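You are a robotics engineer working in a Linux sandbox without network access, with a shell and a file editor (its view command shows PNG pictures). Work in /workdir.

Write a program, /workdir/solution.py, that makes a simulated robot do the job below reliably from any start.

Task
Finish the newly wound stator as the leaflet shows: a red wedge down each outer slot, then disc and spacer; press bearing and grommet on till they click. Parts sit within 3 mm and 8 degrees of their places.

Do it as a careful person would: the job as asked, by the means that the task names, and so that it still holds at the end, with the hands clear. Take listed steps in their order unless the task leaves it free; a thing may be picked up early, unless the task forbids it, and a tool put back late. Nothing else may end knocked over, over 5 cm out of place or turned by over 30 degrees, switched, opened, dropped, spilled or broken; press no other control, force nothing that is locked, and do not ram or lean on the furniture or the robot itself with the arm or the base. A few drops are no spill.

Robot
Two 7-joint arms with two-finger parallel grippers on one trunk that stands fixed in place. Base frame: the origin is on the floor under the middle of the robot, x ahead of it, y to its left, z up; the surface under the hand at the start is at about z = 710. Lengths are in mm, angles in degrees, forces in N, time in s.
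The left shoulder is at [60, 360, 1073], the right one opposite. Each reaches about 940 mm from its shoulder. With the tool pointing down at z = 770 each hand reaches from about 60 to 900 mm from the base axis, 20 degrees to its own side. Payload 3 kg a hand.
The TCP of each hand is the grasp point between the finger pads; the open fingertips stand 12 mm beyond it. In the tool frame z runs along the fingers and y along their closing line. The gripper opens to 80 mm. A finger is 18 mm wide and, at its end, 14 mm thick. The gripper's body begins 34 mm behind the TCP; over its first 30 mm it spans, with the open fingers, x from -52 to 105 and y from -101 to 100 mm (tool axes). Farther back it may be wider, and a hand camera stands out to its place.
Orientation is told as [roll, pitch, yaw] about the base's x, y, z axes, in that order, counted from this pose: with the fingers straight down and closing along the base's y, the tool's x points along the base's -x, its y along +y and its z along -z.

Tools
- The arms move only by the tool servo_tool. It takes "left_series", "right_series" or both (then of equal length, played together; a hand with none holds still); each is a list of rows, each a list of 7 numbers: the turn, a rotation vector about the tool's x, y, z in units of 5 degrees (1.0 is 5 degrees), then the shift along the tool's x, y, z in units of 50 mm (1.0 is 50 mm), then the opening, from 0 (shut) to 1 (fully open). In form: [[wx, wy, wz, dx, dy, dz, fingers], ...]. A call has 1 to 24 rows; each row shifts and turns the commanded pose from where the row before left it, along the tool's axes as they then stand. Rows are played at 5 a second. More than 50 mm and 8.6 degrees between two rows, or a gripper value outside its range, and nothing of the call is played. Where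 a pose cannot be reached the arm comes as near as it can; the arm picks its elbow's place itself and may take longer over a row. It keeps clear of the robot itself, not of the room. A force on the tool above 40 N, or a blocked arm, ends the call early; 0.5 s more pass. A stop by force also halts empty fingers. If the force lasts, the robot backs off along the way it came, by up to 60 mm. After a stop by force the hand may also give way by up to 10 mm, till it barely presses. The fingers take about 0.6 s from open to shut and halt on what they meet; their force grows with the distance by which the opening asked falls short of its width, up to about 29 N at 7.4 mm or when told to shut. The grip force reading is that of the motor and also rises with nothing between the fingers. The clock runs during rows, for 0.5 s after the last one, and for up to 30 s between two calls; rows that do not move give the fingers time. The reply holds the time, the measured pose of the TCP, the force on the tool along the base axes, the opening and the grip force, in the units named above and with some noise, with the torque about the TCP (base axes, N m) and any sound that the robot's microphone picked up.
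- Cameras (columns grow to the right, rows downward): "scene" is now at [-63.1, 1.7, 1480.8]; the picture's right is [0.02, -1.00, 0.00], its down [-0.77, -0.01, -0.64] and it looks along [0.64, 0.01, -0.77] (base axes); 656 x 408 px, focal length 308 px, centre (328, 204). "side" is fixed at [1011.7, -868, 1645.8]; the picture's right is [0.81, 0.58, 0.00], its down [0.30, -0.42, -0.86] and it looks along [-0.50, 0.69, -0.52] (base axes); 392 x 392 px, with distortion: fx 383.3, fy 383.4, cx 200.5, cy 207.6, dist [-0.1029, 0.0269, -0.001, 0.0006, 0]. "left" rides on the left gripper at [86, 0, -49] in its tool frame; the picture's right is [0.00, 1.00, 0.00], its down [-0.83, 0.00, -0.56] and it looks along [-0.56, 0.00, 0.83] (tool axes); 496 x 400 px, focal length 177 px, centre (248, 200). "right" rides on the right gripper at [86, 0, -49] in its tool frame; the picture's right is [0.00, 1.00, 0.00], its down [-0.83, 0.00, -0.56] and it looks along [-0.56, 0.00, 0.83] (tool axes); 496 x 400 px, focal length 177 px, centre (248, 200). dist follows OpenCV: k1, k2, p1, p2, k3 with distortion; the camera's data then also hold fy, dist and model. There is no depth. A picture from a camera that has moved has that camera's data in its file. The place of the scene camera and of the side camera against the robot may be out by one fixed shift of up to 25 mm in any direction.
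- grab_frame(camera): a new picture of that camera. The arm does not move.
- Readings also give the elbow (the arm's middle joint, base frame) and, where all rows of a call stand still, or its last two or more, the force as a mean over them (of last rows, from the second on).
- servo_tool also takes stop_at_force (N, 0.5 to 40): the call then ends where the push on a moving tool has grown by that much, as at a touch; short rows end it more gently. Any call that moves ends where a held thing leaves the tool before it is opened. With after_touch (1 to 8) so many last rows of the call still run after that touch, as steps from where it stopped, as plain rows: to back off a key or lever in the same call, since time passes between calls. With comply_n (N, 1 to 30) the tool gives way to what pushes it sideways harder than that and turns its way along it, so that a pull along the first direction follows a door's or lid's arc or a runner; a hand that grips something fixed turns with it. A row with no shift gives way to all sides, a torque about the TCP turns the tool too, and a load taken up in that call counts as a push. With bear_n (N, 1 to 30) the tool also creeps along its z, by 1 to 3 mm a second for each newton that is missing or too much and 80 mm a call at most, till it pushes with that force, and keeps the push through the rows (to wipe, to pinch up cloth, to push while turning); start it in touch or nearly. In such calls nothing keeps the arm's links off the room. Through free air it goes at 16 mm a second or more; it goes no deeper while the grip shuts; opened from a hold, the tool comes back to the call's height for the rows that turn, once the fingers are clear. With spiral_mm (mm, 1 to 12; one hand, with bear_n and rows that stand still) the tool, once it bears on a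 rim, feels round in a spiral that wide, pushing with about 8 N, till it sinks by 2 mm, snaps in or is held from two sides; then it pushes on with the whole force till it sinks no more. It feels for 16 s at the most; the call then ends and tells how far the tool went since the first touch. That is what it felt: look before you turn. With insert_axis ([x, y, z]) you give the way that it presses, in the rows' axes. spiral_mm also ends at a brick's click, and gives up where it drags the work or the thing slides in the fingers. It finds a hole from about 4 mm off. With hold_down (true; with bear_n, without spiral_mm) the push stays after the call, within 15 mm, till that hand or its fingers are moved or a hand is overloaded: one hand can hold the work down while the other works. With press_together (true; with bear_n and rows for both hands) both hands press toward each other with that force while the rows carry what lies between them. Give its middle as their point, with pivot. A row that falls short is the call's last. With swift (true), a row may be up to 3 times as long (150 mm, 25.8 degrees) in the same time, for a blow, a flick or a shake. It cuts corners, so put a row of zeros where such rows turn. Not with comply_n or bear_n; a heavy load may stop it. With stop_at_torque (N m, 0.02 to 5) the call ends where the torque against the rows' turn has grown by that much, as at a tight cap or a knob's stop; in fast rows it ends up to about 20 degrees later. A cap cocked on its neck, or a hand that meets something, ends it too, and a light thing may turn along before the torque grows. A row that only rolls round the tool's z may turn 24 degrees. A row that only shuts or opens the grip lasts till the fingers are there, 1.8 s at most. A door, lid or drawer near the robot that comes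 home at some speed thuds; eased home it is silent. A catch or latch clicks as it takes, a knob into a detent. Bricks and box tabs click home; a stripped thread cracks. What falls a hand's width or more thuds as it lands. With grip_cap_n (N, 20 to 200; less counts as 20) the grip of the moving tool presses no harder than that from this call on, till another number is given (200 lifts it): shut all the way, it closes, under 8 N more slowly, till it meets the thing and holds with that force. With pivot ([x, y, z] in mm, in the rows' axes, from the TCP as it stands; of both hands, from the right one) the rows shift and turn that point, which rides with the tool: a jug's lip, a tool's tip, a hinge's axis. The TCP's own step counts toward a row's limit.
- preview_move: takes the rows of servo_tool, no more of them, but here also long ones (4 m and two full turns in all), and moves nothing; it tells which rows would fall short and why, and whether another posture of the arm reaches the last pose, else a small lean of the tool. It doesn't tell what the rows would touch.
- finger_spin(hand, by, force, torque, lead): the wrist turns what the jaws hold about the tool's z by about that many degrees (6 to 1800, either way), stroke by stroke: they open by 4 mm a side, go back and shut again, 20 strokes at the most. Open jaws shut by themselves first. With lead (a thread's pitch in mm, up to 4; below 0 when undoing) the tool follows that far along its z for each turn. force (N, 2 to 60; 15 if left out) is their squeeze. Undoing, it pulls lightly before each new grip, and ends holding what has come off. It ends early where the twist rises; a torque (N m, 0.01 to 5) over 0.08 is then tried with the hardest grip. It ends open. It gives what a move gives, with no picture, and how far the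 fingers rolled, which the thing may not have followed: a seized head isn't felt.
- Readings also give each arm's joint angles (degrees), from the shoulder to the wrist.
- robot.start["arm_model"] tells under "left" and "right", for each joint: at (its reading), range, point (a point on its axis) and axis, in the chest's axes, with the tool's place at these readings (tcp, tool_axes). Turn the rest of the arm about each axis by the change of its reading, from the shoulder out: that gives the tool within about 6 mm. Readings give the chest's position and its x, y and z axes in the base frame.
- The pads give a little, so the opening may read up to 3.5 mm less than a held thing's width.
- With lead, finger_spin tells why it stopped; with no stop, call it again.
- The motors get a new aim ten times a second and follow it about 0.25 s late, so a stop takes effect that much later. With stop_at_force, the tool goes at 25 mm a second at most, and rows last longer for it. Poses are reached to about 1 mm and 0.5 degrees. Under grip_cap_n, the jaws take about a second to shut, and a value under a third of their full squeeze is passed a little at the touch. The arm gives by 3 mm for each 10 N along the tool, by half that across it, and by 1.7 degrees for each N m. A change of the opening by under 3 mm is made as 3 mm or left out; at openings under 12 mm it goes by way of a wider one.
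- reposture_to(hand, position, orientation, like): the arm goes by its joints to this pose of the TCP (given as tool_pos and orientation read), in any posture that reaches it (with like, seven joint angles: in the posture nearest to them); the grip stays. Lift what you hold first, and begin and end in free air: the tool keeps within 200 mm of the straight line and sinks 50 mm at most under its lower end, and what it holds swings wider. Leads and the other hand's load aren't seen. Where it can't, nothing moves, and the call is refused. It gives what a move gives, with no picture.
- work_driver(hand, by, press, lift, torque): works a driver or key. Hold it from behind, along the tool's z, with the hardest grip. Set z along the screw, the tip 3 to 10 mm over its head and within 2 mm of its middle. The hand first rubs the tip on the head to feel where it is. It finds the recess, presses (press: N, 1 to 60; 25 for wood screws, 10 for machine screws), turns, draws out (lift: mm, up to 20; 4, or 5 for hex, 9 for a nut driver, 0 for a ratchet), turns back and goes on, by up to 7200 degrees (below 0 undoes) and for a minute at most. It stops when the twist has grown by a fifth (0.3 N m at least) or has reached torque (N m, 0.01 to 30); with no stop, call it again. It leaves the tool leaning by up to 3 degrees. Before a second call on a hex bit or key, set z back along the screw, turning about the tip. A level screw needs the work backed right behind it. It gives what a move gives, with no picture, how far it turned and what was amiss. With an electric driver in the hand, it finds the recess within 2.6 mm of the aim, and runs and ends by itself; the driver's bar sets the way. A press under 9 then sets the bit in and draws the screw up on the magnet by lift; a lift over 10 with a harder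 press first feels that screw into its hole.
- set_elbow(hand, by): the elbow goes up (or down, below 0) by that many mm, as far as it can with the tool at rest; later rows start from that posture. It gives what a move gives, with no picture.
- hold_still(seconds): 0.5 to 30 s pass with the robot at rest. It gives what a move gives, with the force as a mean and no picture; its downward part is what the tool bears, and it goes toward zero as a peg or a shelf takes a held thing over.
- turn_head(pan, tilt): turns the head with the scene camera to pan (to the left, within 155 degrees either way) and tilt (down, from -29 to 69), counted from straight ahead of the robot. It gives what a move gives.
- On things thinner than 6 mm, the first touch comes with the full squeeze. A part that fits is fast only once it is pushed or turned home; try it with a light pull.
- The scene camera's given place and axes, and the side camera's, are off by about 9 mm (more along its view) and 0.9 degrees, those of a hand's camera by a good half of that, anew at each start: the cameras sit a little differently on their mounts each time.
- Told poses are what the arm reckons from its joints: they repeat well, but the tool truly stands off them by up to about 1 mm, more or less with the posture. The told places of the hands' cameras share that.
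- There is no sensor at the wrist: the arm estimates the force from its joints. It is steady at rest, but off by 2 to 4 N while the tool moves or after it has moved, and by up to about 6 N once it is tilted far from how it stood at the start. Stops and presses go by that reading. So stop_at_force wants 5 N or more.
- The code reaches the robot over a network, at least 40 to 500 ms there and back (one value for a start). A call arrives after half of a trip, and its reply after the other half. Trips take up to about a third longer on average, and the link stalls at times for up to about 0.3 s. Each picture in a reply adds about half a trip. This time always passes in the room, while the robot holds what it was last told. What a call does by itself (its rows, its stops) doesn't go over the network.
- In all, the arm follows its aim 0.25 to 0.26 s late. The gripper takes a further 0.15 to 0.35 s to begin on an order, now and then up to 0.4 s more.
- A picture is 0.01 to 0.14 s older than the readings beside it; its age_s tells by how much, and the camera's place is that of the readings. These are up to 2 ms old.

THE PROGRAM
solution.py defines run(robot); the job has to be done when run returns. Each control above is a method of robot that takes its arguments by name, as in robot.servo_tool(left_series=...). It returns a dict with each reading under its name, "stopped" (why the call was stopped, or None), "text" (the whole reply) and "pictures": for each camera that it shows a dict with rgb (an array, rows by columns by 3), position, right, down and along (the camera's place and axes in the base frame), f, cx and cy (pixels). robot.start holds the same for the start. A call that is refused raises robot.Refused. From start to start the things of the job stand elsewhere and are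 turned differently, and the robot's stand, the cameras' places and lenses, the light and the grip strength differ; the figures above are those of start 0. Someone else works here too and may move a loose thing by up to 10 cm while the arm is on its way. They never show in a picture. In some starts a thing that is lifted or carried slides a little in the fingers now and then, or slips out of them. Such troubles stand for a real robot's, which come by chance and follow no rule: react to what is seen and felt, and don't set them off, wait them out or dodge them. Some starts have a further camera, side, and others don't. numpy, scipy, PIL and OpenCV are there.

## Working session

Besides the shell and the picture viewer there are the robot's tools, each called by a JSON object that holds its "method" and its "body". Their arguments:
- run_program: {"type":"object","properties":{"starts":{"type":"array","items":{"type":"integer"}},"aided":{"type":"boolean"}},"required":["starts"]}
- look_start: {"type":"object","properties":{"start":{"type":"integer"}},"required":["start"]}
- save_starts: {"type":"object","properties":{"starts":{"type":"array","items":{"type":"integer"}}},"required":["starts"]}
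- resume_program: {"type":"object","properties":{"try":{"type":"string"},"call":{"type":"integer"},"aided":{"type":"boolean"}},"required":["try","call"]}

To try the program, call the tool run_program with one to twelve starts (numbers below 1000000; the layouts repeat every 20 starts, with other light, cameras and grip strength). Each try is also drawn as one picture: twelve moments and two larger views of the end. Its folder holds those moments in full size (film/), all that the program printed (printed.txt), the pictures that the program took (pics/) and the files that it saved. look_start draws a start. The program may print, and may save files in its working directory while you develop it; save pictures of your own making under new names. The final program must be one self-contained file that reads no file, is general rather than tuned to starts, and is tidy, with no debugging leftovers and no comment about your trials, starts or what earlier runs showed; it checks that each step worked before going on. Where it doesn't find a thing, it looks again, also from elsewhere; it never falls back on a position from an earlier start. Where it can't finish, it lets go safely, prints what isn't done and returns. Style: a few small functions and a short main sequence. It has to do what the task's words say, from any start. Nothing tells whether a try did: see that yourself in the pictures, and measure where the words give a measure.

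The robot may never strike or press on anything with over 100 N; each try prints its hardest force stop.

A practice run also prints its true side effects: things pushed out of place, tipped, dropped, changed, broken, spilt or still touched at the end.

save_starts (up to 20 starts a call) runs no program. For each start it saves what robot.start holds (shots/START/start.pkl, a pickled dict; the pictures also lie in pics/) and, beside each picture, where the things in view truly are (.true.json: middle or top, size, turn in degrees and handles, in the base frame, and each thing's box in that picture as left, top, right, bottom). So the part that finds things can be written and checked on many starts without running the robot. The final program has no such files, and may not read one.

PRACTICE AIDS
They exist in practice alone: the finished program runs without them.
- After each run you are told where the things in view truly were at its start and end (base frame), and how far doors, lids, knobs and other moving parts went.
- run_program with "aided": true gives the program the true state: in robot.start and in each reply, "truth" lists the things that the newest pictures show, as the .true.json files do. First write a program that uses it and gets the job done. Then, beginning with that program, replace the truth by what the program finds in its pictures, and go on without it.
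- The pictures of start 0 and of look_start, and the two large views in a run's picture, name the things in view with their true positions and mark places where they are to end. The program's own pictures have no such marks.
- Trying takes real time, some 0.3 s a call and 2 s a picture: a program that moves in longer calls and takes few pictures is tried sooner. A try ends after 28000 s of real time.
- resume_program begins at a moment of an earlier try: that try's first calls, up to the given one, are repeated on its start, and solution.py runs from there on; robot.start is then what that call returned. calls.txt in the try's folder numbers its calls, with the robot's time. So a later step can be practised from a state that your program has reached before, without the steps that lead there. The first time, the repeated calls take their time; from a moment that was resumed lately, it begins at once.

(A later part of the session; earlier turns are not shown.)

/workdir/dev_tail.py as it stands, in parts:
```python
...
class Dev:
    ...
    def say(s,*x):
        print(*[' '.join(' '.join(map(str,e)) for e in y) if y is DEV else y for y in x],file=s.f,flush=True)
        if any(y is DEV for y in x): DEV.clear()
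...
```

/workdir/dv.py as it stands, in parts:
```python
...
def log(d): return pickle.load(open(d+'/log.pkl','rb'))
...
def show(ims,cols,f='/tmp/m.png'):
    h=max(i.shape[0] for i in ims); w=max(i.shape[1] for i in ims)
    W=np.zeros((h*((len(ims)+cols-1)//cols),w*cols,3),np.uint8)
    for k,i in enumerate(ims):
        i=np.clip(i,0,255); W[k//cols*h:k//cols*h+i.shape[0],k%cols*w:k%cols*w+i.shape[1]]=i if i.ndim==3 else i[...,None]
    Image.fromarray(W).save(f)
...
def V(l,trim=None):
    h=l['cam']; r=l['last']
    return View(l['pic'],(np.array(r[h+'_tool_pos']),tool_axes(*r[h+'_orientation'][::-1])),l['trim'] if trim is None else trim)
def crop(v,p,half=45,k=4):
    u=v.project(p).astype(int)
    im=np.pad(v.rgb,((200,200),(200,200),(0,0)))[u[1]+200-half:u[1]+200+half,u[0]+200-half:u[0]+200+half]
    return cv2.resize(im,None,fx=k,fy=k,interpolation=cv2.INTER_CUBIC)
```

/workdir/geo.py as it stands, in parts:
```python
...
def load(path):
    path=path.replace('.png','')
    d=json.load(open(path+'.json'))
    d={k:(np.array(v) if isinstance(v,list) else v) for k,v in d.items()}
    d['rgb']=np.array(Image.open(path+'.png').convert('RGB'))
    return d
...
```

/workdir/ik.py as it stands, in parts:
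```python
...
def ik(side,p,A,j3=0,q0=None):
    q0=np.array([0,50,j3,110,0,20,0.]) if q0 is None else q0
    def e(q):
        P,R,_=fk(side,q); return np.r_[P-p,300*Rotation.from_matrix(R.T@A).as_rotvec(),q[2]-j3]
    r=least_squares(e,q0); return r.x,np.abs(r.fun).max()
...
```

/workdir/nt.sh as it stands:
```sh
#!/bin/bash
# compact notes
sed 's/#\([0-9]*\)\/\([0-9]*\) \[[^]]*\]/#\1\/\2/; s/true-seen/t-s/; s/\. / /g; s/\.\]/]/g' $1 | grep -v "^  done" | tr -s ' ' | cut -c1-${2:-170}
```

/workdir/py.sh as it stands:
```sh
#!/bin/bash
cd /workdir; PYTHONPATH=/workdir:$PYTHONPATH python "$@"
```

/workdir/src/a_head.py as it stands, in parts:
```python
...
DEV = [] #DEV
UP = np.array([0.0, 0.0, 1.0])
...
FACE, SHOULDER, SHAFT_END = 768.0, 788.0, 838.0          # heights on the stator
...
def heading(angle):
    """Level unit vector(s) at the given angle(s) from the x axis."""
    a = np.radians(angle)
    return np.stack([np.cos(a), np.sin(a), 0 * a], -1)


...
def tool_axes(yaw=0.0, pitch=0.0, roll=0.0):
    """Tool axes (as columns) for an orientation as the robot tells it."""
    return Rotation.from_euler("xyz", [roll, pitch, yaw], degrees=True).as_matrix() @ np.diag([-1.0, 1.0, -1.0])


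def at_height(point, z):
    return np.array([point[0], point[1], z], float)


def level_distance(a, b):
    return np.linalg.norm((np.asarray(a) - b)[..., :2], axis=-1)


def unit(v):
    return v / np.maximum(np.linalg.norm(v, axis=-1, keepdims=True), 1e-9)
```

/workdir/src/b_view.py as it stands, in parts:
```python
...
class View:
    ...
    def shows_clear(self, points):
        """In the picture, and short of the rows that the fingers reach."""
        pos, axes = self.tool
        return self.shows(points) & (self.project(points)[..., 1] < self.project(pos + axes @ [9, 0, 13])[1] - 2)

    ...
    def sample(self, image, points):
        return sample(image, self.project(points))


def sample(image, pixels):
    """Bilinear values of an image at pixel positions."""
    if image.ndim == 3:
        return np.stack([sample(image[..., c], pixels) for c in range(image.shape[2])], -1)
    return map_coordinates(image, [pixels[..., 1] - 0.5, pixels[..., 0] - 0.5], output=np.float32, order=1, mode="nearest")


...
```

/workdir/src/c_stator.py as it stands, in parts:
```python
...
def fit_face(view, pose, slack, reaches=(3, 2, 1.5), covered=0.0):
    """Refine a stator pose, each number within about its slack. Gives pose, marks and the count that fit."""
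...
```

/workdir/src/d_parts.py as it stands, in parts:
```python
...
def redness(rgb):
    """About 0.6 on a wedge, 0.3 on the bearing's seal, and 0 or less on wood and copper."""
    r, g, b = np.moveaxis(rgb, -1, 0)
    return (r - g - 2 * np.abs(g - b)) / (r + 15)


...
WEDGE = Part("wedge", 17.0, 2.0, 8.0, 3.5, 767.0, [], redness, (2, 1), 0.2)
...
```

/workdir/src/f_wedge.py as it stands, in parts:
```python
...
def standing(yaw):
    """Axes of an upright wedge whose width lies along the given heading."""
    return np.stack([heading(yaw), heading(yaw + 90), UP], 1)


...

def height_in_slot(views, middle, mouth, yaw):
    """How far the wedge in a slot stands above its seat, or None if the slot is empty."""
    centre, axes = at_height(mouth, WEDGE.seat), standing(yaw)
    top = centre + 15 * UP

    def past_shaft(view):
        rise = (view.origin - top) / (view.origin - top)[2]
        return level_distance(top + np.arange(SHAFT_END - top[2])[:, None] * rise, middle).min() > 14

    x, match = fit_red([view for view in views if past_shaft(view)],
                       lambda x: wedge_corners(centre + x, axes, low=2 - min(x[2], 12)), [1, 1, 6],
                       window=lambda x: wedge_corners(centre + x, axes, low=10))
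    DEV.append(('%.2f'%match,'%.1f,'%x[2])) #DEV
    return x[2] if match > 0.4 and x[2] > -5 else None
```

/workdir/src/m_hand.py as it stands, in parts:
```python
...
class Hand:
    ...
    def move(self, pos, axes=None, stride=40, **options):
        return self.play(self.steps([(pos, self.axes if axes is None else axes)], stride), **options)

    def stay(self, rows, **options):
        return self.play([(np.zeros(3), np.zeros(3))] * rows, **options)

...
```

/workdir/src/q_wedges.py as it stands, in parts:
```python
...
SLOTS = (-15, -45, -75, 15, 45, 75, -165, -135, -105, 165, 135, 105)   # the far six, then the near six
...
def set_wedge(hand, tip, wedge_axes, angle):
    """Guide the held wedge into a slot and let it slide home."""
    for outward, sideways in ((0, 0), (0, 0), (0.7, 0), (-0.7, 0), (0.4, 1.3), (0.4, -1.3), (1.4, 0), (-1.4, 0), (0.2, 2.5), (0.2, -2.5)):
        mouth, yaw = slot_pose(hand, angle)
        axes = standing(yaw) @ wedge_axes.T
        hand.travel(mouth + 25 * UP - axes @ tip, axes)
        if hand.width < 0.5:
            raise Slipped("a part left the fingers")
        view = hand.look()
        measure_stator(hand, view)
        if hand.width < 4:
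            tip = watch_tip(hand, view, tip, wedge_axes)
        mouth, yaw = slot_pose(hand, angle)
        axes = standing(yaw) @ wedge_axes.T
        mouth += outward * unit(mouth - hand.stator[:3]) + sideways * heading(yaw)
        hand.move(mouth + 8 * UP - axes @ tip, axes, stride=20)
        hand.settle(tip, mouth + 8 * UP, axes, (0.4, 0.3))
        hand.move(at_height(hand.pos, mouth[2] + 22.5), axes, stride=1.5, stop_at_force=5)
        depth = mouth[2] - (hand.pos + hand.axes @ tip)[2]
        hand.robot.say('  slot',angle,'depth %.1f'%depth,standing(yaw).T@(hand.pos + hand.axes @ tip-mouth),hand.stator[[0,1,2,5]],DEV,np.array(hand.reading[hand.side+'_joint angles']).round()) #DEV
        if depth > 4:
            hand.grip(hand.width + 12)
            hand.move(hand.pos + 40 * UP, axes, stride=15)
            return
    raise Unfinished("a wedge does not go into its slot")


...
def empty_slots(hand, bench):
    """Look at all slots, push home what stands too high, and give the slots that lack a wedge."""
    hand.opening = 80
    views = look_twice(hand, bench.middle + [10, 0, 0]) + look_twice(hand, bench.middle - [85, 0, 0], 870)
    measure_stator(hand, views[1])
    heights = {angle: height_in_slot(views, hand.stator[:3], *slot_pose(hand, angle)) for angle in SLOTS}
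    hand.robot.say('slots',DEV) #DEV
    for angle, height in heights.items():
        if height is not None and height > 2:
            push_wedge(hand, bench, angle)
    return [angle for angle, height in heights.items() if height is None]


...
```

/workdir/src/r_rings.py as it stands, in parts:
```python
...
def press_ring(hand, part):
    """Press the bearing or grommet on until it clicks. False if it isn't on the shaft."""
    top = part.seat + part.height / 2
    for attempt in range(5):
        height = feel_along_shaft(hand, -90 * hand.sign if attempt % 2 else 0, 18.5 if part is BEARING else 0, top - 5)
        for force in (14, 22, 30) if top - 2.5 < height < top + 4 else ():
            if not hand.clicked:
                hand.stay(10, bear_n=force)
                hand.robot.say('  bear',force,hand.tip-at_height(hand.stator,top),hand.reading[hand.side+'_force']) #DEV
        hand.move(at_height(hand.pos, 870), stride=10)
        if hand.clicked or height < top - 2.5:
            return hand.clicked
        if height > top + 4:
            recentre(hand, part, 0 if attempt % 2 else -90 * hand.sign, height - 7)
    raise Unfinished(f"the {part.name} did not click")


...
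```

```bash
cd /workdir; head -5 runs/024_start16/notes.txt; for s in 11 15; do grep -E "^slots|pushed|SLIP|TRAVEL|stopped" runs/024_start$s/notes.txt | ./nt.sh - 190; done; ./nt.sh runs/024_start17/notes.txt 170 | grep -vE "^take|slid|survey|inspect"; cat ik.py
```

```text
right [ 88.9  -3.  -46.5 -26.9 -26.4  87.1] [ 565.5 -100.4  768.3    0.     0.     0.1]
#33 ['left hand out of reach, approached as far as the arm can: row 5 (row 5: the arm is stretched; short by 7.0 mm and 6.0 degrees)']
TRAVEL FAILED [ 582.6 -147.4  875. ] [ 580.  -140.9  874.6] None [39.9, 70.7, 20.2, 33.6, -27.0, 100.4, -18.6]
#34 ['left hand out of reach, approached as far as the arm can: row 2 (row 2: the arm is stretched; short by 10.0 mm and 0.0 degrees)']
#36 ['left hand out of reach, approached as far as the arm can: row 18 (row 18: the arm is stretched; short by 30.0 mm and 3.0 degrees)']
slots face 179 0.91 -0.6, 0.91 -0.1, 0.89 -0.2, 0.93 -0.8, 0.86 1.1, 0.83 -0.8, 0.39 -10.0, 0.21 -10.4, 0.02 12.2, 0.40 -9.7, 0.45 -15.0, 0.42 -10.8,
slots face 172 0.90 -0.7, 0.91 -0.1, 0.88 0.3, 0.90 -0.2, 0.89 0.9, 0.84 -0.9, 0.78 1.7, 0.85 1.7, 0.80 0.3, 0.76 -0.2, 0.77 1.8, 0.74 0.2,
slots face 170 0.94 -0.3, 0.92 0.6, 0.88 -0.5, 0.93 -0.6, 0.74 0.1, 0.89 0.1, 0.09 11.8, 0.07 12.4, 0.41 -8.2, 0.13 12.0, 0.06 12.7, 0.06 3.9,
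slots face 168 0.94 -0.1, 0.83 -0.1, 0.87 -0.1, 0.92 -1.1, 0.72 -0.2, 0.86 -0.0, 0.60 7.9, 0.79 1.5, 0.76 0.1, 0.70 1.1, 0.83 0.7, 0.84 -0.3,
 pushed -165 0.10009138503573922
right [ 84 1.8 -41.9 -26.9 -26.5 86.8] [565.3 -0.2 768 0 0 -0.1]
left [ 89 -1.4 -49.2 -26.7 -26.7 86.9] [564.7 -0.7 768.4 0 0 0.1]
 slot -15 depth 3.7 [-1.2 0.6 -3.7] [565.1 -0.7 768 0.2] settle 1 [ 68 60 -38 80 7 61 114]
 slot -15 depth -0.3 [ 0.2 -0.4 0.3] [564.7 -0.4 768.1 0.4] settle 4 [ 68 60 -37 81 6 61 115]
 slot -15 depth -0.4 [0.6 0.2 0.4] [565.2 -0.2 767.9 0.3] face 120 held 0.52 settle 4 [ 68 60 -37 81 5 61 115]
 slot -15 depth 2.1 [-0.6 -0 -2.1] [564.9 -0.6 768.5 0.3] settle 1 [ 67 59 -36 81 5 61 115]
 slot -15 depth -0.0 [-0.2 -0.2 0 ] [564.9 -0.6 768.3 0.7] settle 2 [ 69 60 -39 81 8 61 114]
 slot -15 depth 8.3 [-0.3 0.3 -8.3] [565 -0.3 768.2 0.7] settle 0 [ 68 61 -38 80 7 61 114]
 slot -45 depth 6.7 [ 0.1 0.3 -6.7] [564.8 -0.5 768.3 0.8] settle 2 [ 74 54 -36 95 -2 40 96]
 slot -75 depth 2.3 [-0.6 -0.1 -2.3] [564.7 -0.3 768.1 0.7] settle 3 [ 76 47 -35 110 -10 17 78]
 slot -75 depth 8.9 [-0.4 0.2 -8.9] [564.6 -0.7 768.1 0.8] settle 7 [ 75 48 -35 110 -10 16 78]
 slot 15 depth 8.6 [ 0 0.3 -8.6] [565.2 0 767.9 0.7] settle 0 [ 68 61 -37 80 7 61 113]
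 slot 45 depth 8.3 [-0.1 -0 -8.3] [565.2 0.1 768.1 -0.4] settle 2 [ 73 54 -36 95 -1 39 96]
 slot 75 depth 3.3 [ 0.4 0.1 -3.3] [565.6 -0.4 767.7 -0.1] settle 3 [ 74 47 -34 110 -12 16 79]
 slot 75 depth 1.0 [ 0.3 0.3 -1 ] [565.4 -0.2 768.1 -0.1] settle 1 [ 75 47 -34 110 -12 16 79]
 slot 75 depth 0.7 [-0.2 0.6 -0.7] [565.3 0.1 768.2 -0.1] settle 6 [ 75 47 -34 110 -12 17 79]
 slot 75 depth 8.2 [-0.3 0.2 -8.2] [565.6 0 768.2 -0.2] settle 2 [ 74 48 -34 110 -12 16 78]
slots face 176 0.91 0.2, 0.90 1.5, 0.84 0.1, 0.93 -0.2, 0.91 0.8, 0.87 -0.7, 0.16 10.8, 0.15 12.4, 0.39 -7.9, 0.47 -7.3, 0.07 12.0, 0.48 -6.3,
 slot -165 depth -2.0 [-0.3 -0.8 2 ] [565.3 -0.2 768 -0.2] settle 1 [ 13 30 21 126 48 25 62]
 slot -165 depth 8.8 [-0.9 -0.2 -8.8] [565.4 -0.2 768.3 -0.1] settle 2 [ 13 32 22 125 49 24 61]
 slot -135 depth 8.9 [-0.3 -0.1 -8.9] [565.3 0.1 768.3 -0.2] settle 0 [ 12 35 16 115 28 45 49]
 slot -105 depth 8.1 [-0.4 -0.3 -8.1] [565.4 -0 767.8 -0.3] settle 1 [ 13 42 14 100 10 62 34]
 slot 165 depth 8.9 [ 0.6 -0.4 -8.9] [565 -0.3 768.8 -0.1] settle 3 [ 14 32 21 125 49 24 60]
 slot 135 depth 9.0 [ 0.3 -0 -9 ] [565.2 -0.4 768.3 -0 ] settle 0 [ 12 35 16 116 28 44 48]
 slot 105 depth 7.6 [ 0.3 0.2 -7.6] [565.5 -0.6 768.7 -0 ] settle 1 [ 12 42 15 100 10 62 34]
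slots face 170 0.91 -0.9, 0.90 1.2, 0.86 1.2, 0.91 -0.4, 0.93 1.6, 0.86 0.4, 0.66 4.8, 0.86 2.2, 0.80 2.0, 0.73 1.3, 0.82 2.3, 0.79 0.4,
 pushed -165 0.4002376001352559
 pushed -135 0.2000182770406127
 pushed -105 0.40003655405325844
 pushed 135 0.4000731081065396
 down [ 0 0.6 -0.5] room 44 settle 0
 grip 25.8 [ 0.1 -0 12.6]
 held [-0.3 0.2 -0.2] #364/78 t-s [-0.2 -0.2 -0.3] tilt 0 score 0.13 [-0.9 -0.7 57 ] 25.8 [565.3 0.2 768.4 0 0 0.1] face 74
 lowered #369/79 t-s [ 0.4 0.1 -0.2] tilt 0 [ 0.2 -0.3 787.2] 25.8 settle 1
 seat #375/81 t-s [ 1.6 0.1 -2.4] tilt 0 ['0.27 0.12', '0.07 0.11', '-0.04 -0.03'] face 76
 felt 0 17.5 [ -0.4 0.1 792.8]
 down [ 0 -0 -0.7] room 8 settle 2 settle 0
 grip 27.3 [ 0.3 0 13.1]
 held [-0.3 0.2 -0.1] #399/87 t-s [-0.7 0.2 -1.1] tilt 0 score 0.42 [-1.1 1.7 57 ] 27.3 [565.4 0.1 768.5 0 0 0.1] face 74
 lowered #403/88 t-s [-0.1 -0.1 -0.8] tilt 0 [ -0.3 -0 786.8] 27.3 settle 0
 seat #409/90 t-s [ 0.3 0.6 -1.4] tilt 0 ['0.31 0.26', '0.31 0.26', '-0.06 0.02'] face 73
 felt 0 17.5 [ 0.4 -0.6 792.8]
 down [ 0.1 -0.2 0.7] room 8 settle 0 settle 0
 grip 33.9 [0.4 0 8.4]
 held [ 1.6 -0.1 0.1] #433/96 t-s [-0.7 0.1 1.4] tilt 0 score 0.62 [-1.6 0 57 ] 33.9 [565.4 -0.1 768.1 0 0 -0.2] face 71
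 lowered #442/97 t-s [-0.5 -0.1 1.4] tilt 0 [ 0.1 0.1 802.1] 33.9 settle 6
 felt 0 18.5 [ 1.1 0.3 801.3]
 bear 14 [1.3 0.2 1.5] [-3.5, -3.4, 14.8]
 bear 22 [1.4 0.2 1.4] [-6.7, -5.8, 23.2]
#452 ['heard: snap']
 bear 30 [1.1 0.2 0.5] [-9.5, -6.4, 31.0]
 down [ 0.1 -0.5 -0.2] room 8 settle 1 settle 0
 grip 14.2 [ 0.1 0 13.1]
 held [ 3.5 -0.6 0.7] #469/103 t-s [-0.5 0.5 -0.6] tilt 0 score -0.13 [ 25.1 -12.6 49.6] 14.2 [565.5 -0.3 768.1 0 0 -0.2] face 70
 lowered #472/104 t-s [-0.5 0.1 -0.7] tilt 0 [ -0 0.2 829.2] 21.8 settle 0
 felt 0 0 [ 0.6 0.3 843.8]
 bear 14 [0.8 0.4 1.1] [-4.2, 0.1, 12.2]
 bear 22 [0.9 0.5 0.9] [-8.0, -4.8, 23.1]
#481 ['heard: snap']
 bear 30 [0.7 0.3 0 ] [-9.6, -7.0, 30.4]
from dv import *
S=pickle.load(open('shots/0/start.pkl','rb'))
def fk(side,q):
    M=S['arm_model'][side]; J=[dict(axis=a,at=t,point=p) for a,t,p in zip(M['axis'],M['at'],M['point'])]
    R=np.eye(3); t=np.zeros(3); pts=[]
    for i,j in enumerate(J):
        Ri=turn(np.array(j['axis'])*(q[i]-j['at'])); p=np.array(j['point'])
        pts.append(R@p+t)
        t=R@(p-Ri@p)+t; R=R@Ri
    return R@np.array(M['tcp'])+t+[0,0,1073], R@np.array(M['tool_axes']).T, np.array(pts)+[0,0,1073]
def ik(side,p,A,j3=0,q0=None):
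    q0=np.array([0,50,j3,110,0,20,0.]) if q0 is None else q0
    def e(q):
        P,R,_=fk(side,q); return np.r_[P-p,300*Rotation.from_matrix(R.T@A).as_rotvec(),q[2]-j3]
    r=least_squares(e,q0); return r.x,np.abs(r.fun).max()
if __name__=='__main__':
    print(fk('left',S['left_joint angles'])[:2])
    for x in (456,506,556):
        for y in (-252,-120,20,120,220,252,320):
            print(x,y,*[ '%4.0f(%d)'%(ik('left',np.array([x,y,748.]),tool_axes(0,-30),j3)[0][5],j3) for j3 in (-40,-20,0,20,40)], ik('left',np.array([x,y,748.]),tool_axes(0,-30),0)[0].round())
```

```bash
cd /workdir; ./nt.sh runs/024_start17/notes.txt 170 | sed -n 3,38p | cut -c1-120; python - <<'E'
import pickle,json,glob,numpy as np
C=pickle.load(open('runs/024_start17/calls.pkl','rb'))
for n,k,kw,r in C:
    if r.get('stopped') and 'stop_at_force' not in kw: print(n,k,kw,r['stopped'],r['right_tool_pos'],r['left_tool_pos'],r['right_force'],r['left_force'])
P={}
for s in range(20):
    f=glob.glob(f'shots/{s}/**/*scene*.true.json',recursive=True)+glob.glob(f'shots/{s}/**/*.true.json',recursive=True)
    for g in f:
        T=json.load(open(g)); T=T if isinstance(T,list) else T.get('things',T)
        t=[t for t in T if 'wound stator' in t['name']]
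        if t: P[s]=t[0].get('centre',t[0].get('middle'))[:2]; break
print(P)
E
```

```text
take #52/20 t-s [ 1.6 0.6 -0.3] tilt 0 1.7 rack 0.93 [0.3 0.4 0.4] settle 2 [ 56 46 -8 105 -64 18 107]
 slid [ 0 -0.1 2.2] #55/21 t-s [ 2.2 -0.1 -2.4] tilt 1 face 118 held 0.83
 slot -15 depth 3.7 [-1.2 0.6 -3.7] [565.1 -0.7 768 0.2] settle 1 [ 68 60 -38 80 7 61 114]
 slid [-0 0 2.1] #60/22 t-s [ 2.3 -0.1 -3 ] tilt 1 face 110 held 0.84
 slot -15 depth -0.3 [ 0.2 -0.4 0.3] [564.7 -0.4 768.1 0.4] settle 4 [ 68 60 -37 81 6 61 115]
 slot -15 depth -0.4 [0.6 0.2 0.4] [565.2 -0.2 767.9 0.3] face 120 held 0.52 settle 4 [ 68 60 -37 81 5 61 115]
 slid [0 0 0.7] #76/24 t-s [ 2.4 -0.1 -1.7] tilt 1 face 115 held 0.7
 slot -15 depth 2.1 [-0.6 -0 -2.1] [564.9 -0.6 768.5 0.3] settle 1 [ 67 59 -36 81 5 61 115]
 slid [0 0.1 1.1] #81/25 t-s [ 2.4 -0.2 -1.9] tilt 0 face 112 held 0.78
 slot -15 depth -0.0 [-0.2 -0.2 0 ] [564.9 -0.6 768.3 0.7] settle 2 [ 69 60 -39 81 8 61 114]
 slid [ 0 -0.1 2.1] #87/26 t-s [ 1.5 0 -2.2] tilt 1 face 118 held 0.8
 slot -15 depth 8.3 [-0.3 0.3 -8.3] [565 -0.3 768.2 0.7] settle 0 [ 68 61 -38 80 7 61 114]
take #100/28 t-s [0.4 0.1 0.5] tilt 0 1.7 rack 0.87 [-0.5 1.2 0.5] settle 3 [ 79 54 -29 104 -14 10 74]
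 slid [-0 -0.1 2.9] #103/29 t-s [ 1.4 0.3 -2.2] tilt 0 face 117 held 0.86
 slot -45 depth 6.7 [ 0.1 0.3 -6.7] [564.8 -0.5 768.3 0.8] settle 2 [ 74 54 -36 95 -2 40 96]
take #117/31 t-s [ 1.1 0.5 -0.5] tilt 0 1.7 rack 0.89 [0.5 0.1 0.5] settle 2 [ 79 56 -28 98 -12 14 74]
 slid [ 0 -0 2.3] #120/32 t-s [ 1.1 0.5 -2.5] tilt 0 face 121 held 0.88
 slot -75 depth 2.3 [-0.6 -0.1 -2.3] [564.7 -0.3 768.1 0.7] settle 3 [ 76 47 -35 110 -10 17 78]
 slid [0 0 2.2] #127/33 t-s [ 1.5 0.9 -2.9] tilt 0 face 118 held 0.89
 slot -75 depth 8.9 [-0.4 0.2 -8.9] [564.6 -0.7 768.1 0.8] settle 7 [ 75 48 -35 110 -10 16 78]
take #148/35 t-s [ 1 -0.2 -0.3] tilt 0 1.7 rack 0.87 [0.3 0.5 0.9] settle 2 [ 40 46 8 105 -76 27 114]
 slid [0 0 1.2] #151/36 t-s [ 1.3 -0.2 -1.7] tilt 1 face 94 held 0.89
 slot 15 depth 8.6 [ 0 0.3 -8.6] [565.2 0 767.9 0.7] settle 0 [ 68 61 -37 80 7 61 113]
take #163/38 t-s [-0.5 0.1 0.6] tilt 0 1.7 rack 0.77 [-0.6 -0.4 0.2] settle 2 [ 79 54 -30 105 -14 11 76]
 slid [-0 0 2.8] #166/39 t-s [-0.6 -0.2 -2.7] tilt 0 face 85 held 0.65
 slot 45 depth 8.3 [-0.1 -0 -8.3] [565.2 0.1 768.1 -0.4] settle 2 [ 73 54 -36 95 -1 39 96]
take #180/41 t-s [-0.2 0.2 0.6] tilt 0 1.7 rack 0.82 [-0.6 0.2 0 ] settle 2 [ 78 56 -28 99 -14 15 77]
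 slid [-0 -0.1 1.2] #183/42 t-s [-0.7 -0 0.1] tilt 0 face 93 held 0.69
 slot 75 depth 3.3 [ 0.4 0.1 -3.3] [565.6 -0.4 767.7 -0.1] settle 3 [ 74 47 -34 110 -12 16 79]
 slid [-0 -0.1 0.7] #190/43 t-s [-0.6 -0.4 -0.1] tilt 0 face 94 held 0.72
 slot 75 depth 1.0 [ 0.3 0.3 -1 ] [565.4 -0.2 768.1 -0.1] settle 1 [ 75 47 -34 110 -12 16 79]
 slid [ 0 -0 0.8] #195/44 t-s [ 0.3 -0.1 0.1] tilt 0 face 95 held 0.71
 slot 75 depth 0.7 [-0.2 0.6 -0.7] [565.3 0.1 768.2 -0.1] settle 6 [ 75 47 -34 110 -12 17 79]
 slid [-0 0 0.7] #205/45 t-s [-0.5 -0.3 -0.2] tilt 0 face 96 held 0.7
 slot 75 depth 8.2 [-0.3 0.2 -8.2] [565.6 0 768.2 -0.2] settle 2 [ 74 48 -34 110 -12 16 78]
slots face 176 0.91 0.2, 0.90 1.5, 0.84 0.1, 0.93 -0.2, 0.91 0.8, 0.87 -0.7, 0.16 10.8, 0.15 12.4, 0.39 -7.9, 0.47 -7.3,
453 servo_tool {} stopped in row 2 (right hand): the force on the tool passed its limit at 40 N (the readings are from after the stop); the commanded pose is now the measured one [567.0, 0.2, 812.1] [589.7, 559.5, 1000.0] [-1.1, -1.1, 1.8] [-1.4, -0.8, 0.9]
{0: [565.0, -50.0], 1: [515.0, 100.0], 2: [565.0, 0.0], 3: [515.0, 100.0], 4: [515.0, 0.0], 5: [515.0, 100.0], 6: [565.0, -50.0], 7: [515.0, 50.0], 8: [515.0, 50.0], 9: [515.0, 0.0], 10: [515.0, 100.0], 11: [515.0, 0.0], 13: [515.0, -50.0], 15: [515.0, -100.0], 16: [565.0, -100.0], 17: [565.0, 0.0], 18: [515.0, 50.0], 19: [565.0, 0.0]}
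```

```bash
cd /workdir; cat > /tmp/a.py <<'E'
from dv import *
import re
L=log('runs/024_start15'); N=open('runs/024_start15/notes.txt').read()
i=max(int(m) for m in re.findall(r'slid.*#\d+/(\d+)',N))
ims=[]
for k in range(i+1,i+5):
    v=V(L[k]); c=at_height(L[k]['stator'],775); ims.append(crop(v,c,90,3)*1.0)
show([255*(i/255)**0.7 for i in ims],2)
C=pickle.load(open('runs/024_start17/calls.pkl','rb'))
for n,k,kw,r in C:
    if n in(452,453): print(r['text'][:900])
E
./py.sh /tmp/a.py
```

```text
time_s: 699.0
left_tool_pos: [589.3, 559.5, 1000.8]
left_orientation: [0.0, -0.1, 0.1]
left_force: [-0.9, 0.4, -0.3]
left_mean force: [-0.71, 0.44, -0.28]
left_wrist_torque: [0.04, -0.07, 0.05]
left_grip_width: 26.4
left_finger_force: 0.0
left_joint angles: [-16.4, 7.6, -4.3, 119.9, 0.7, 52.5, -21.1]
left_elbow: [176.0, 401.0, 1374.8]
right_tool_pos: [566.5, 0.1, 812.0]
right_orientation: [0.0, -0.1, 0.3]
right_force: [-9.5, -6.4, 31.0]
right_mean force: [-8.94, -6.29, 29.06]
right_wrist_torque: [0.09, 0.08, 0.14]
right_grip_width: 18.6
right_finger_force: 0.0
right_joint angles: [23.6, 35.3, 12.0, 110.5, -12.1, 35.4, 43.1]
right_elbow: [281.0, -245.0, 1284.1]
right joints allow a turn about the tool's z of: [120.0, -280.0]
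chest position: [-0.7, 0.1, 1073.0]
chest axes: [[1.0, 0.0, 0.0008], [0.0, 1.0, 0.0001], [-0.0008, -0.0001, 1.0]]
head pan, tilt: [5.8, 52.5]
heard: snap
time_s: 700.1
left_tool_pos: [589.7, 559.5, 1000.0]
left_orientation: [0.0, 0.0, 0.1]
left_force: [-1.4, -0.8, 0.9]
left_wrist_torque: [0.18, -0.08, 0.03]
left_grip_width: 26.4
left_finger_force: 0.1
left_joint angles: [-16.4, 7.6, -4.3, 120.0, 0.7, 52.4, -21.1]
left_elbow: [176.0, 401.0, 1374.8]
right_tool_pos: [567.0, 0.2, 812.1]
right_orientation: [-0.1, 0.0, 0.2]
right_force: [-1.1, -1.1, 1.8]
right_wrist_torque: [0.26, -0.15, 0.18]
right_grip_width: 18.8
right_finger_force: 0.2
right_joint angles: [23.6, 35.2, 12.0, 110.4, -12.0, 35.7, 43.1]
right_elbow: [281.0, -244.9, 1285.0]
right joints allow a turn about the tool's z of: [120.0, -280.0]
chest position: [-0.0, -0.1, 1073.1]
chest axes: [[1.0, 0.0, 0.0], [0.0, 1.0, 0.0], [0.0, 0.0, 1.0]]
head pan, tilt: [5.8, 52.5]
stops so far: 1, the hardest at 40 N
stopped in row 2 (right hand): the force on the tool passed its limit at 40 N (
```

View /tmp/m.png

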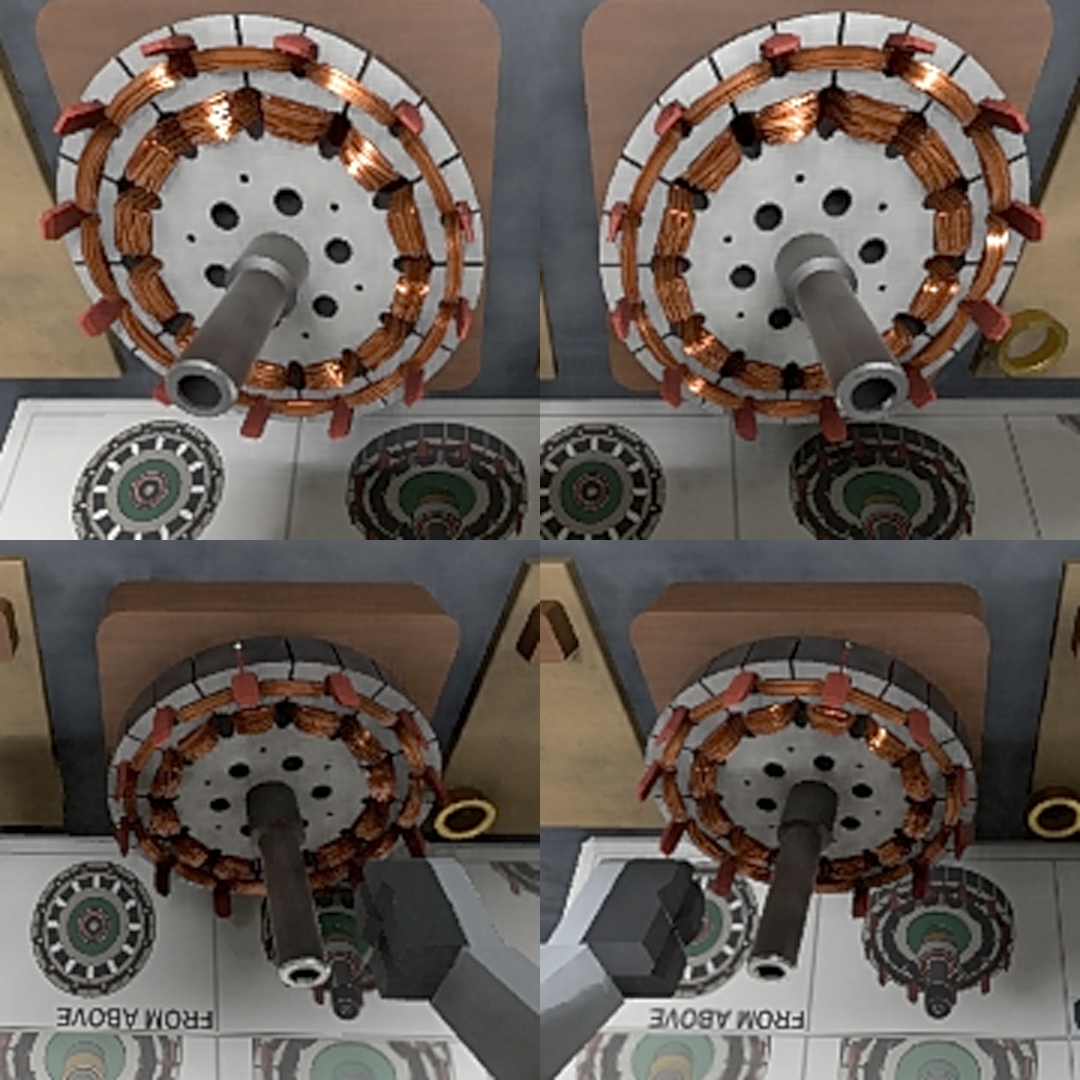

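```bash
cd /workdir; cat > /tmp/a.py <<'E'
from dv import *
import re
def prof(views,middle,mouth,yaw):
    heights=np.arange(6.0,34,0.5)
    line=mouth+heights[:,None]*UP
    def past_shaft(view):
        top=mouth+15*UP
        rise = (view.origin - top) / (view.origin - top)[2]
        return level_distance(top + np.arange(SHAFT_END - top[2])[:, None] * rise, middle).min() > 13 and view.shows_clear(top)
    near=np.array([a*heading(yaw)+b*heading(yaw+90) for a in(-1,1) for b in (-1,0,1)])
    red=[redness(v.sample(v.rgb,line[:,None]+near)).max(1) for v in views if past_shaft(v)]
    return heights,np.min(red,0),len(red)
for s in (11,15,17):
    d=f'runs/024_start{s}'; L=log(d); N=open(d+'/notes.txt').read()
    for part in N.split('slots')[:-1]:
        i=max(int(m) for m in re.findall(r'slid.*#\d+/(\d+)',part))
        vs=[V(L[k]) for k in range(i+1,i+5)]; st=L[i+5]['stator'] if L[i+5]['cam']=='left' else L[i+4]['stator']
        st=fit_face(vs[1],st,[3,3,.4,.05,.05,3])[0]
        o=''
        for a in SLOTS:
            m=st[:3]+62*heading(a+st[5]); h,r,n=prof(vs,st[:3],m,a+st[5]-90*np.sign(a))
            lev=np.median(r[(h>8)&(h<14)]); top=h[np.argmax(np.cumsum(r-max(lev,.2)/2))]
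            o+=' %d:%.2f/%.0f'%(n,lev,top-16)
        print(s,o)
E
./py.sh /tmp/a.py
```

```text
11  2:0.45/0 1:0.48/2 2:0.44/4 2:0.24/2 1:0.44/2 2:0.44/-0 4:-0.04/-10 4:-0.03/-10 4:-0.28/-10 4:-0.01/-10 4:-0.07/-10 4:-0.26/-10
11  2:0.43/0 1:0.48/3 2:0.43/4 2:0.24/2 1:0.46/2 2:0.43/0 4:0.44/4 4:0.33/2 4:0.21/2 4:0.45/0 4:0.29/0 4:0.30/-2
15  2:0.45/0 1:0.47/1 2:0.47/0 2:0.45/2 1:0.49/2 2:0.47/2 4:0.04/-10 4:0.02/-10 4:-0.25/-10 4:0.02/-8 4:-0.03/-10 4:-0.25/-10
15  2:0.44/0 1:0.48/2 2:0.48/0 2:0.44/0 1:0.46/0 2:0.48/1 4:0.45/8 4:0.41/1 4:0.29/-0 4:0.45/1 4:0.44/0 4:0.35/-2
17  1:0.46/0 1:0.44/1 2:0.48/2 2:0.43/0 1:0.47/2 2:0.44/0 4:0.04/-10 4:0.03/-10 4:-0.21/-10 4:0.03/-7 4:-0.01/-10 4:-0.24/-10
17  2:0.47/0 1:0.47/2 2:0.46/4 2:0.46/0 1:0.44/2 2:0.47/0 4:0.44/4 4:0.40/3 4:0.34/1 4:0.46/2 4:0.35/1 4:0.26/-0
```

```bash
cd /workdir; python - <<'E'
p='src/f_wedge.py'; s=open(p).read()
a=s.index('def height_in_slot')
s=s[:a]+'''def height_in_slot(views, middle, mouth, yaw):
    """How far the wedge in a slot stands above its seat, or None if the slot is empty.

    The wedge is where all pictures that have a free view of the slot see red."""
    def free(view):
        rise = (view.origin - mouth) / (view.origin - mouth)[2]
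        line = mouth + 15 * UP + np.arange(SHAFT_END - FACE - 15)[:, None] * rise
        return view.shows_clear(line[0]) and level_distance(line, middle).min() > 13

    heights = np.arange(8.0, 34, 0.5)
    points = mouth + heights[:, None, None] * UP + 0.8 * heading(yaw + np.arange(0, 360, 60))
    red = np.min([redness(view.sample(view.rgb, points)).max(1) for view in list(filter(free, views)) or views], 0)
    shade = np.median(red[heights < 14])
    DEV.append(('%.2f/%.0f'%(shade,FACE + heights[np.argmax(np.cumsum(red - shade / 2))] - WEDGE.seat - 17),)) #DEV
    return FACE + heights[np.argmax(np.cumsum(red - shade / 2))] - WEDGE.seat - 17 if shade > 0.12 else None
'''
open(p,'w').write(s)
p='src/q_wedges.py'; s=open(p).read()
s=s.replace("height is not None and height > 2:","height is not None and height > 2.7:")
s=s.replace('''    for outward, sideways in ((0, 0), (0, 0), (0.7, 0), (-0.7, 0), (0.4, 1.3), (0.4, -1.3), (1.4, 0), (-1.4, 0), (0.2, 2.5), (0.2, -2.5)):
''','''    for attempt in range(24):
''')
s=s.replace('''        mouth += outward * unit(mouth - hand.stator[:3]) + sideways * heading(yaw)
''','''        mouth += standing(yaw) @ (np.sqrt(attempt) * heading(137.5 * attempt) * [0.7, 0.35, 0])
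''')
s=s.replace('''        hand.move(at_height(hand.pos, mouth[2] + 22.5), axes, stride=1.5, stop_at_force=5)
        depth = mouth[2] - (hand.pos + hand.axes @ tip)[2]
        hand.robot.say('  slot',angle,'depth %.1f'%depth,standing(yaw).T@(hand.pos + hand.axes @ tip-mouth),hand.stator[[0,1,2,5]],DEV,np.array(hand.reading[hand.side+'_joint angles']).round()) #DEV
        if depth > 4:
''','''        for force in (5, 8):
            hand.move(at_height(hand.pos, mouth[2] + 22.5), axes, stride=1.5, stop_at_force=force)
            depth = mouth[2] - (hand.pos + hand.axes @ tip)[2]
            hand.robot.say('  slot',angle,attempt,force,'depth %.1f'%depth,standing(yaw).T@(hand.pos + hand.axes @ tip-mouth),hand.stator[[0,1,2,5]],DEV,np.array(hand.reading[hand.side+'_joint angles']).round()) #DEV
            if not 1.5 < depth < 5:   # in between, the tapered end is in the slot and only rubs
                break
        if depth > 4.5:
''')
open(p,'w').write(s)
p='src/r_rings.py'; s=open(p).read()
s=s.replace("for force in (14, 22, 30) if","for force in (14, 20, 25, 30) if")
s=s.replace('''hand.reading[hand.side+'_force']) #DEV
        hand.move(at_height(hand.pos, 870), stride=10)''','''hand.reading[hand.side+'_force']) #DEV
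                hand.stay(2, bear_n=6)
        hand.move(at_height(hand.pos, 870), stride=10)''')
open(p,'w').write(s)
E
cat > /tmp/b.py <<'E'
from ik import *
def reach(side,p,A):
    # shoulder-to-wrist distance margin through the elbow angle
    q,e=ik(side,p,A,0); q2,e2=ik(side,p,A,-30,q)
    return min(((q,e),(q2,e2)),key=lambda t:t[1])
for sx,sy in ((565,-100),(565,-50),(615,0),(615,-50),(615,-100),(515,-100),(515,100)):
    near=np.array([sx,sy,0.]); o=''
    for yaw, pitch, ahead, aside, z in ((0, 0, 15, 55, 880), (0, 0, 15, -55, 880), (-70, 0, 15, 0, 865), (-70, 30, 50, 0, 875),(0, -20, 10, 0, 890), (70, 30, 50, 0, 875), (70, 0, 15, 0, 865)):
        q,e=reach('left',at_height(near + ahead * heading(yaw) + [0, aside, 0], z),tool_axes(yaw,pitch)); o+=' %.0f(%.0f)'%(q[3],e)
    o+=' | far'
    for a in (-15,-45,-75):
        yaw=a+90
        q,e=reach('left',at_height(near+62*heading(a)-7*heading(yaw),870),tool_axes(yaw,-30)); o+=' %.0f(%.0f)'%(q[3],e)
    o+=' | rack'
    for k in range(4):
        for dy,z in ((-60,870),(-60,798),(0,748)):
            q,e=reach('left',np.array([sx-59,sy-120-32*k+dy,z]),tool_axes(0,-30)); o+=' %.0f(%.0f)'%(q[3],e)
        o+=' ,'
    print(sx,sy,o)
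E
./py.sh /tmp/b.py; grep -ho "newly wound stator[^;]*" -r runs/*/ 2>/dev/null | sort | uniq -c | head; python - <<'E'
import pickle
for d in ('runs/013_start12','runs/013_start1'):
    L=pickle.load(open(d+'/log.pkl','rb')); print(d,{tuple(t['centre']) for l in L for t in l['truth'] or [] if 'wound' in t['name']})
E
ls runs | grep -E "start(14|12)$"
```

```text
565 -100  102(0) 79(0) 91(0) 27(12) 106(0) 102(0) 96(0) | far 48(0) 72(0) 93(0) | rack 79(0) 78(0) 87(0) , 68(0) 64(0) 79(0) , 55(0) 49(0) 72(0) , 27(5) 27(10) 59(0) ,
565 -50  109(0) 91(0) 101(0) 47(0) 115(0) 109(0) 105(0) | far 68(0) 87(0) 101(0) | rack 94(0) 88(0) 102(0) , 86(0) 80(0) 91(0) , 74(0) 71(0) 87(0) , 62(0) 58(0) 78(0) ,
615 0  104(0) 89(0) 97(0) 45(0) 113(0) 103(0) 101(0) | far 68(0) 87(0) 101(0) | rack 95(0) 92(0) 104(0) , 91(0) 88(0) 93(0) , 80(0) 77(0) 87(0) , 72(0) 66(0) 80(0) ,
615 -50  98(0) 78(0) 89(0) 27(11) 105(0) 97(0) 94(0) | far 48(0) 74(0) 95(0) | rack 86(0) 83(0) 90(0) , 75(0) 71(0) 83(0) , 64(0) 61(0) 75(0) , 47(0) 39(0) 65(0) ,
615 -100  90(0) 65(0) 78(0) 27(27) 97(0) 93(0) 84(0) | far 27(10) 58(0) 81(0) | rack 71(0) 65(0) 79(0) , 57(0) 52(0) 70(0) , 27(2) 27(7) 58(0) , 27(20) 27(26) 37(0) ,
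515 -100  112(0) 90(0) 102(0) 43(0) 115(0) 112(0) 107(0) | far 67(0) 83(0) 99(0) | rack 88(0) 85(0) 94(0) , 77(0) 73(0) 86(0) , 66(0) 63(0) 78(0) , 47(0) 41(0) 70(0) ,
515 100  135(0) 124(0) 130(0) 102(0) 140(0) 130(0) 133(0) | far 111(0) 122(0) 130(0) | rack 128(0) 121(0) 112(0) , 123(0) 116(0) 102(0) , 115(0) 115(0) 120(0) , 112(0) 106(0) 116(0) ,
      1 newly wound stator'
      1 newly wound stator', 'centre': [565.0, -50.0, 781.0], 'size': [132.0, 132.0, 113.0], 'yaw': -90.0, 'tilt': 0, 'foot_top_z': [725.0, 838.0]}, {'name': 'wedging block', 'centre': [565.0, -50.0, 730.0], 'size': [140.0, 140.0, 40.0], 'yaw': -90.0, 'tilt': 0, 'foot_top_z': [710.0, 750.0]}, {'name': 'stator leaflet', 'centre': [756.0, 2.0, 844.0], 'size': [420.0, 193.0, 265.0], 'yaw': -90.0, 'tilt': 0, 'foot_top_z': [711.0, 976.0]}, {'name': 'wedge and disc board', 'centre': [565.0, 150.0, 720.0], 'size': [200.0, 160.0, 20.0], 'yaw': -90.0, 'tilt': 0, 'foot_top_z': [710.0, 730.0]}]}
     13 newly wound stator']*[1,1,0]
runs/013_start12 {(615.0, -50.0, 781.0)}
runs/013_start1 {(515.0, 100.0, 781.0)}
013_start12
013_start14
```

```bash
cd /workdir; cat > /tmp/b.py <<'E'
from ik import *
print({tuple(t['centre']) for l in log('runs/013_start14') for t in l['truth'] or [] if 'wound' in t['name']})
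# left hand as own hand: mirror so that the stator is on the left
for sx,sy in ((565,100),(615,50),(615,100),(565,50)):
    near=np.array([sx,sy,0.]); o='far'
    for a in (15,45,75):
        yaw=a-90
        for j3 in (0,-30,30):
            q,e=ik('left',at_height(near+62*heading(a)-7*heading(yaw),792),tool_axes(yaw,-30),j3); o+=' %.0f/%.0f(%.0f)'%(q[5],q[6],e)
        o+=' ,'
    o+=' | rack'
    for k in (0,3):
        for j3 in (0,-30,30):
            q,e=ik('left',np.array([sx-59,sy+120+32*k,748]),tool_axes(0,-30),j3); o+=' %.0f(%.0f)'%(q[5],e)
        o+=' ,'
    print(sx,sy,o)
E
./py.sh /tmp/b.py
```

```text
Traceback (most recent call last):
  File "/tmp/b.py", line 2, in <module>
    print({tuple(t['centre']) for l in log('runs/013_start14') for t in l['truth'] or [] if 'wound' in t['name']})
                                       ~~~^^^^^^^^^^^^^^^^^^^^
  File "/workdir/dv.py", line 5, in log
    def log(d): return pickle.load(open(d+'/log.pkl','rb'))
                                   ~~~~^^^^^^^^^^^^^^^^^^^
FileNotFoundError: [Errno 2] No such file or directory: 'runs/013_start14/log.pkl'
```

```bash
cd /workdir; sed -i 2d /tmp/b.py; ./py.sh /tmp/b.py; python - <<'E'
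import json,glob
for f in glob.glob('shots/14/**/*.true.json',recursive=True)[:4]:
    T=json.load(open(f)); T=T if isinstance(T,list) else T.get('things',T)
    print([(t['name'][:22],t['centre']) for t in T if 'red wedge' not in t['name']][:9])
E
```

```text
565 100 far 25/-116(0) 40/-120(0) 12/-98(0) , -18/49(0) -35/59(0) -13/-41(0) , -22/-4(0) -24/42(0) -28/-45(0) , | rack -36(0) -34(0) -44(0) , -40(0) -41(0) -45(0) ,
615 50 far 27/-104(0) 42/-111(0) 15/-79(0) , -8/12(15) 24/-96(0) 2/27(0) , -14/-19(0) 6/-71(0) 16/92(0) , | rack -27(0) -24(0) -39(0) , -32(0) -32(0) -39(0) ,
615 100 far 28/-109(0) 43/-115(0) 16/-87(0) , -22/97(0) 26/-102(0) -0/19(0) , -17/-6(0) 8/-83(0) -24/-64(0) , | rack -30(0) -29(0) -39(0) , -33(0) -35(0) -38(0) ,
565 50 far 24/-111(0) 38/-115(0) 10/-90(0) , -16/61(0) -32/67(0) -12/-53(0) , -20/-10(0) -20/47(0) -29/-53(0) , | rack -32(0) -29(0) -43(0) , -38(0) -38(0) -45(0) ,
[('green insulating disc', [597.0, 295.0, 731.0]), ('brass spacer', [598.0, 170.0, 723.0]), ('orange sealed bearing', [568.0, -131.0, 723.0]), ('black grommet', [475.0, -177.0, 722.0]), ('wedge and disc board', [565.0, 250.0, 720.0]), ('wedge and bearing boar', [562.0, -142.0, 720.0])]
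[('green insulating disc', [597.0, 295.0, 731.0]), ('brass spacer', [598.0, 170.0, 723.0]), ('orange sealed bearing', [568.0, -131.0, 723.0]), ('black grommet', [475.0, -177.0, 722.0]), ('wedge and disc board', [565.0, 250.0, 720.0]), ('wedge and bearing boar', [562.0, -142.0, 720.0])]
[('green insulating disc', [597.0, 295.0, 731.0]), ('brass spacer', [598.0, 170.0, 723.0]), ('orange sealed bearing', [568.0, -131.0, 723.0]), ('black grommet', [475.0, -177.0, 722.0]), ('wedge and disc board', [565.0, 250.0, 720.0]), ('wedge and bearing boar', [562.0, -142.0, 720.0])]
[('green insulating disc', [597.0, 295.0, 731.0]), ('brass spacer', [598.0, 170.0, 723.0]), ('orange sealed bearing', [568.0, -131.0, 723.0]), ('black grommet', [475.0, -177.0, 722.0]), ('wedge and disc board', [565.0, 250.0, 720.0]), ('wedge and bearing boar', [562.0, -142.0, 720.0])]
```

```bash
cd /workdir; cat > /tmp/b.py <<'E'
from ik import *
def reach(side,p,A):
    q,e=ik(side,p,A,0); q2,e2=ik(side,p,A,-30,q)
    return min(((q,e),(q2,e2)),key=lambda t:t[1])
R=[]
for sx,sy in ((565,-100),(565,-50),(615,0),(615,-50),(615,-100),(515,-100)):
    near=np.array([sx,sy,0.])
    P=[('cal',at_height(near+50*heading(-70),875),tool_axes(-70,30)),('far',at_height(near+62*heading(-15)-7*heading(75),870),tool_axes(75,-30)),('farlow',at_height(near+62*heading(-15)-7*heading(75),790),tool_axes(75,-30))]
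    P+=[('rack%d'%k,np.array([sx-59,sy-120-32*k,870]),tool_axes(0,-30)) for k in (2,3,4)]
    for n,p,A in P:
        q,e=reach('left',p,A); R.append((np.linalg.norm(p-210*A[:,2]-[60,360,1073]),n,sx,sy,q[3],e))
for r in sorted(R)[14:]: print('%.0f %s %d %d  elbow %.0f err %.0f'%r)
E
./py.sh /tmp/b.py
```

```text
760 far 515 -100  elbow 67 err 0
760 far 615 0  elbow 68 err 0
763 farlow 565 -50  elbow 66 err 0
766 rack4 615 -50  elbow 62 err 0
766 rack4 515 -100  elbow 65 err 0
767 farlow 515 -100  elbow 65 err 0
767 farlow 615 0  elbow 64 err 0
781 rack3 615 -100  elbow 55 err 0
786 rack4 565 -100  elbow 52 err 0
788 cal 565 -50  elbow 47 err 0
791 cal 515 -100  elbow 43 err 0
791 cal 615 0  elbow 45 err 0
793 far 565 -100  elbow 48 err 0
793 far 615 -50  elbow 48 err 0
799 farlow 565 -100  elbow 43 err 0
799 farlow 615 -50  elbow 44 err 0
809 rack4 615 -100  elbow 27 err 4
824 cal 565 -100  elbow 27 err 12
824 cal 615 -50  elbow 27 err 11
828 far 615 -100  elbow 27 err 10
834 farlow 615 -100  elbow 27 err 12
858 cal 615 -100  elbow 27 err 27
```

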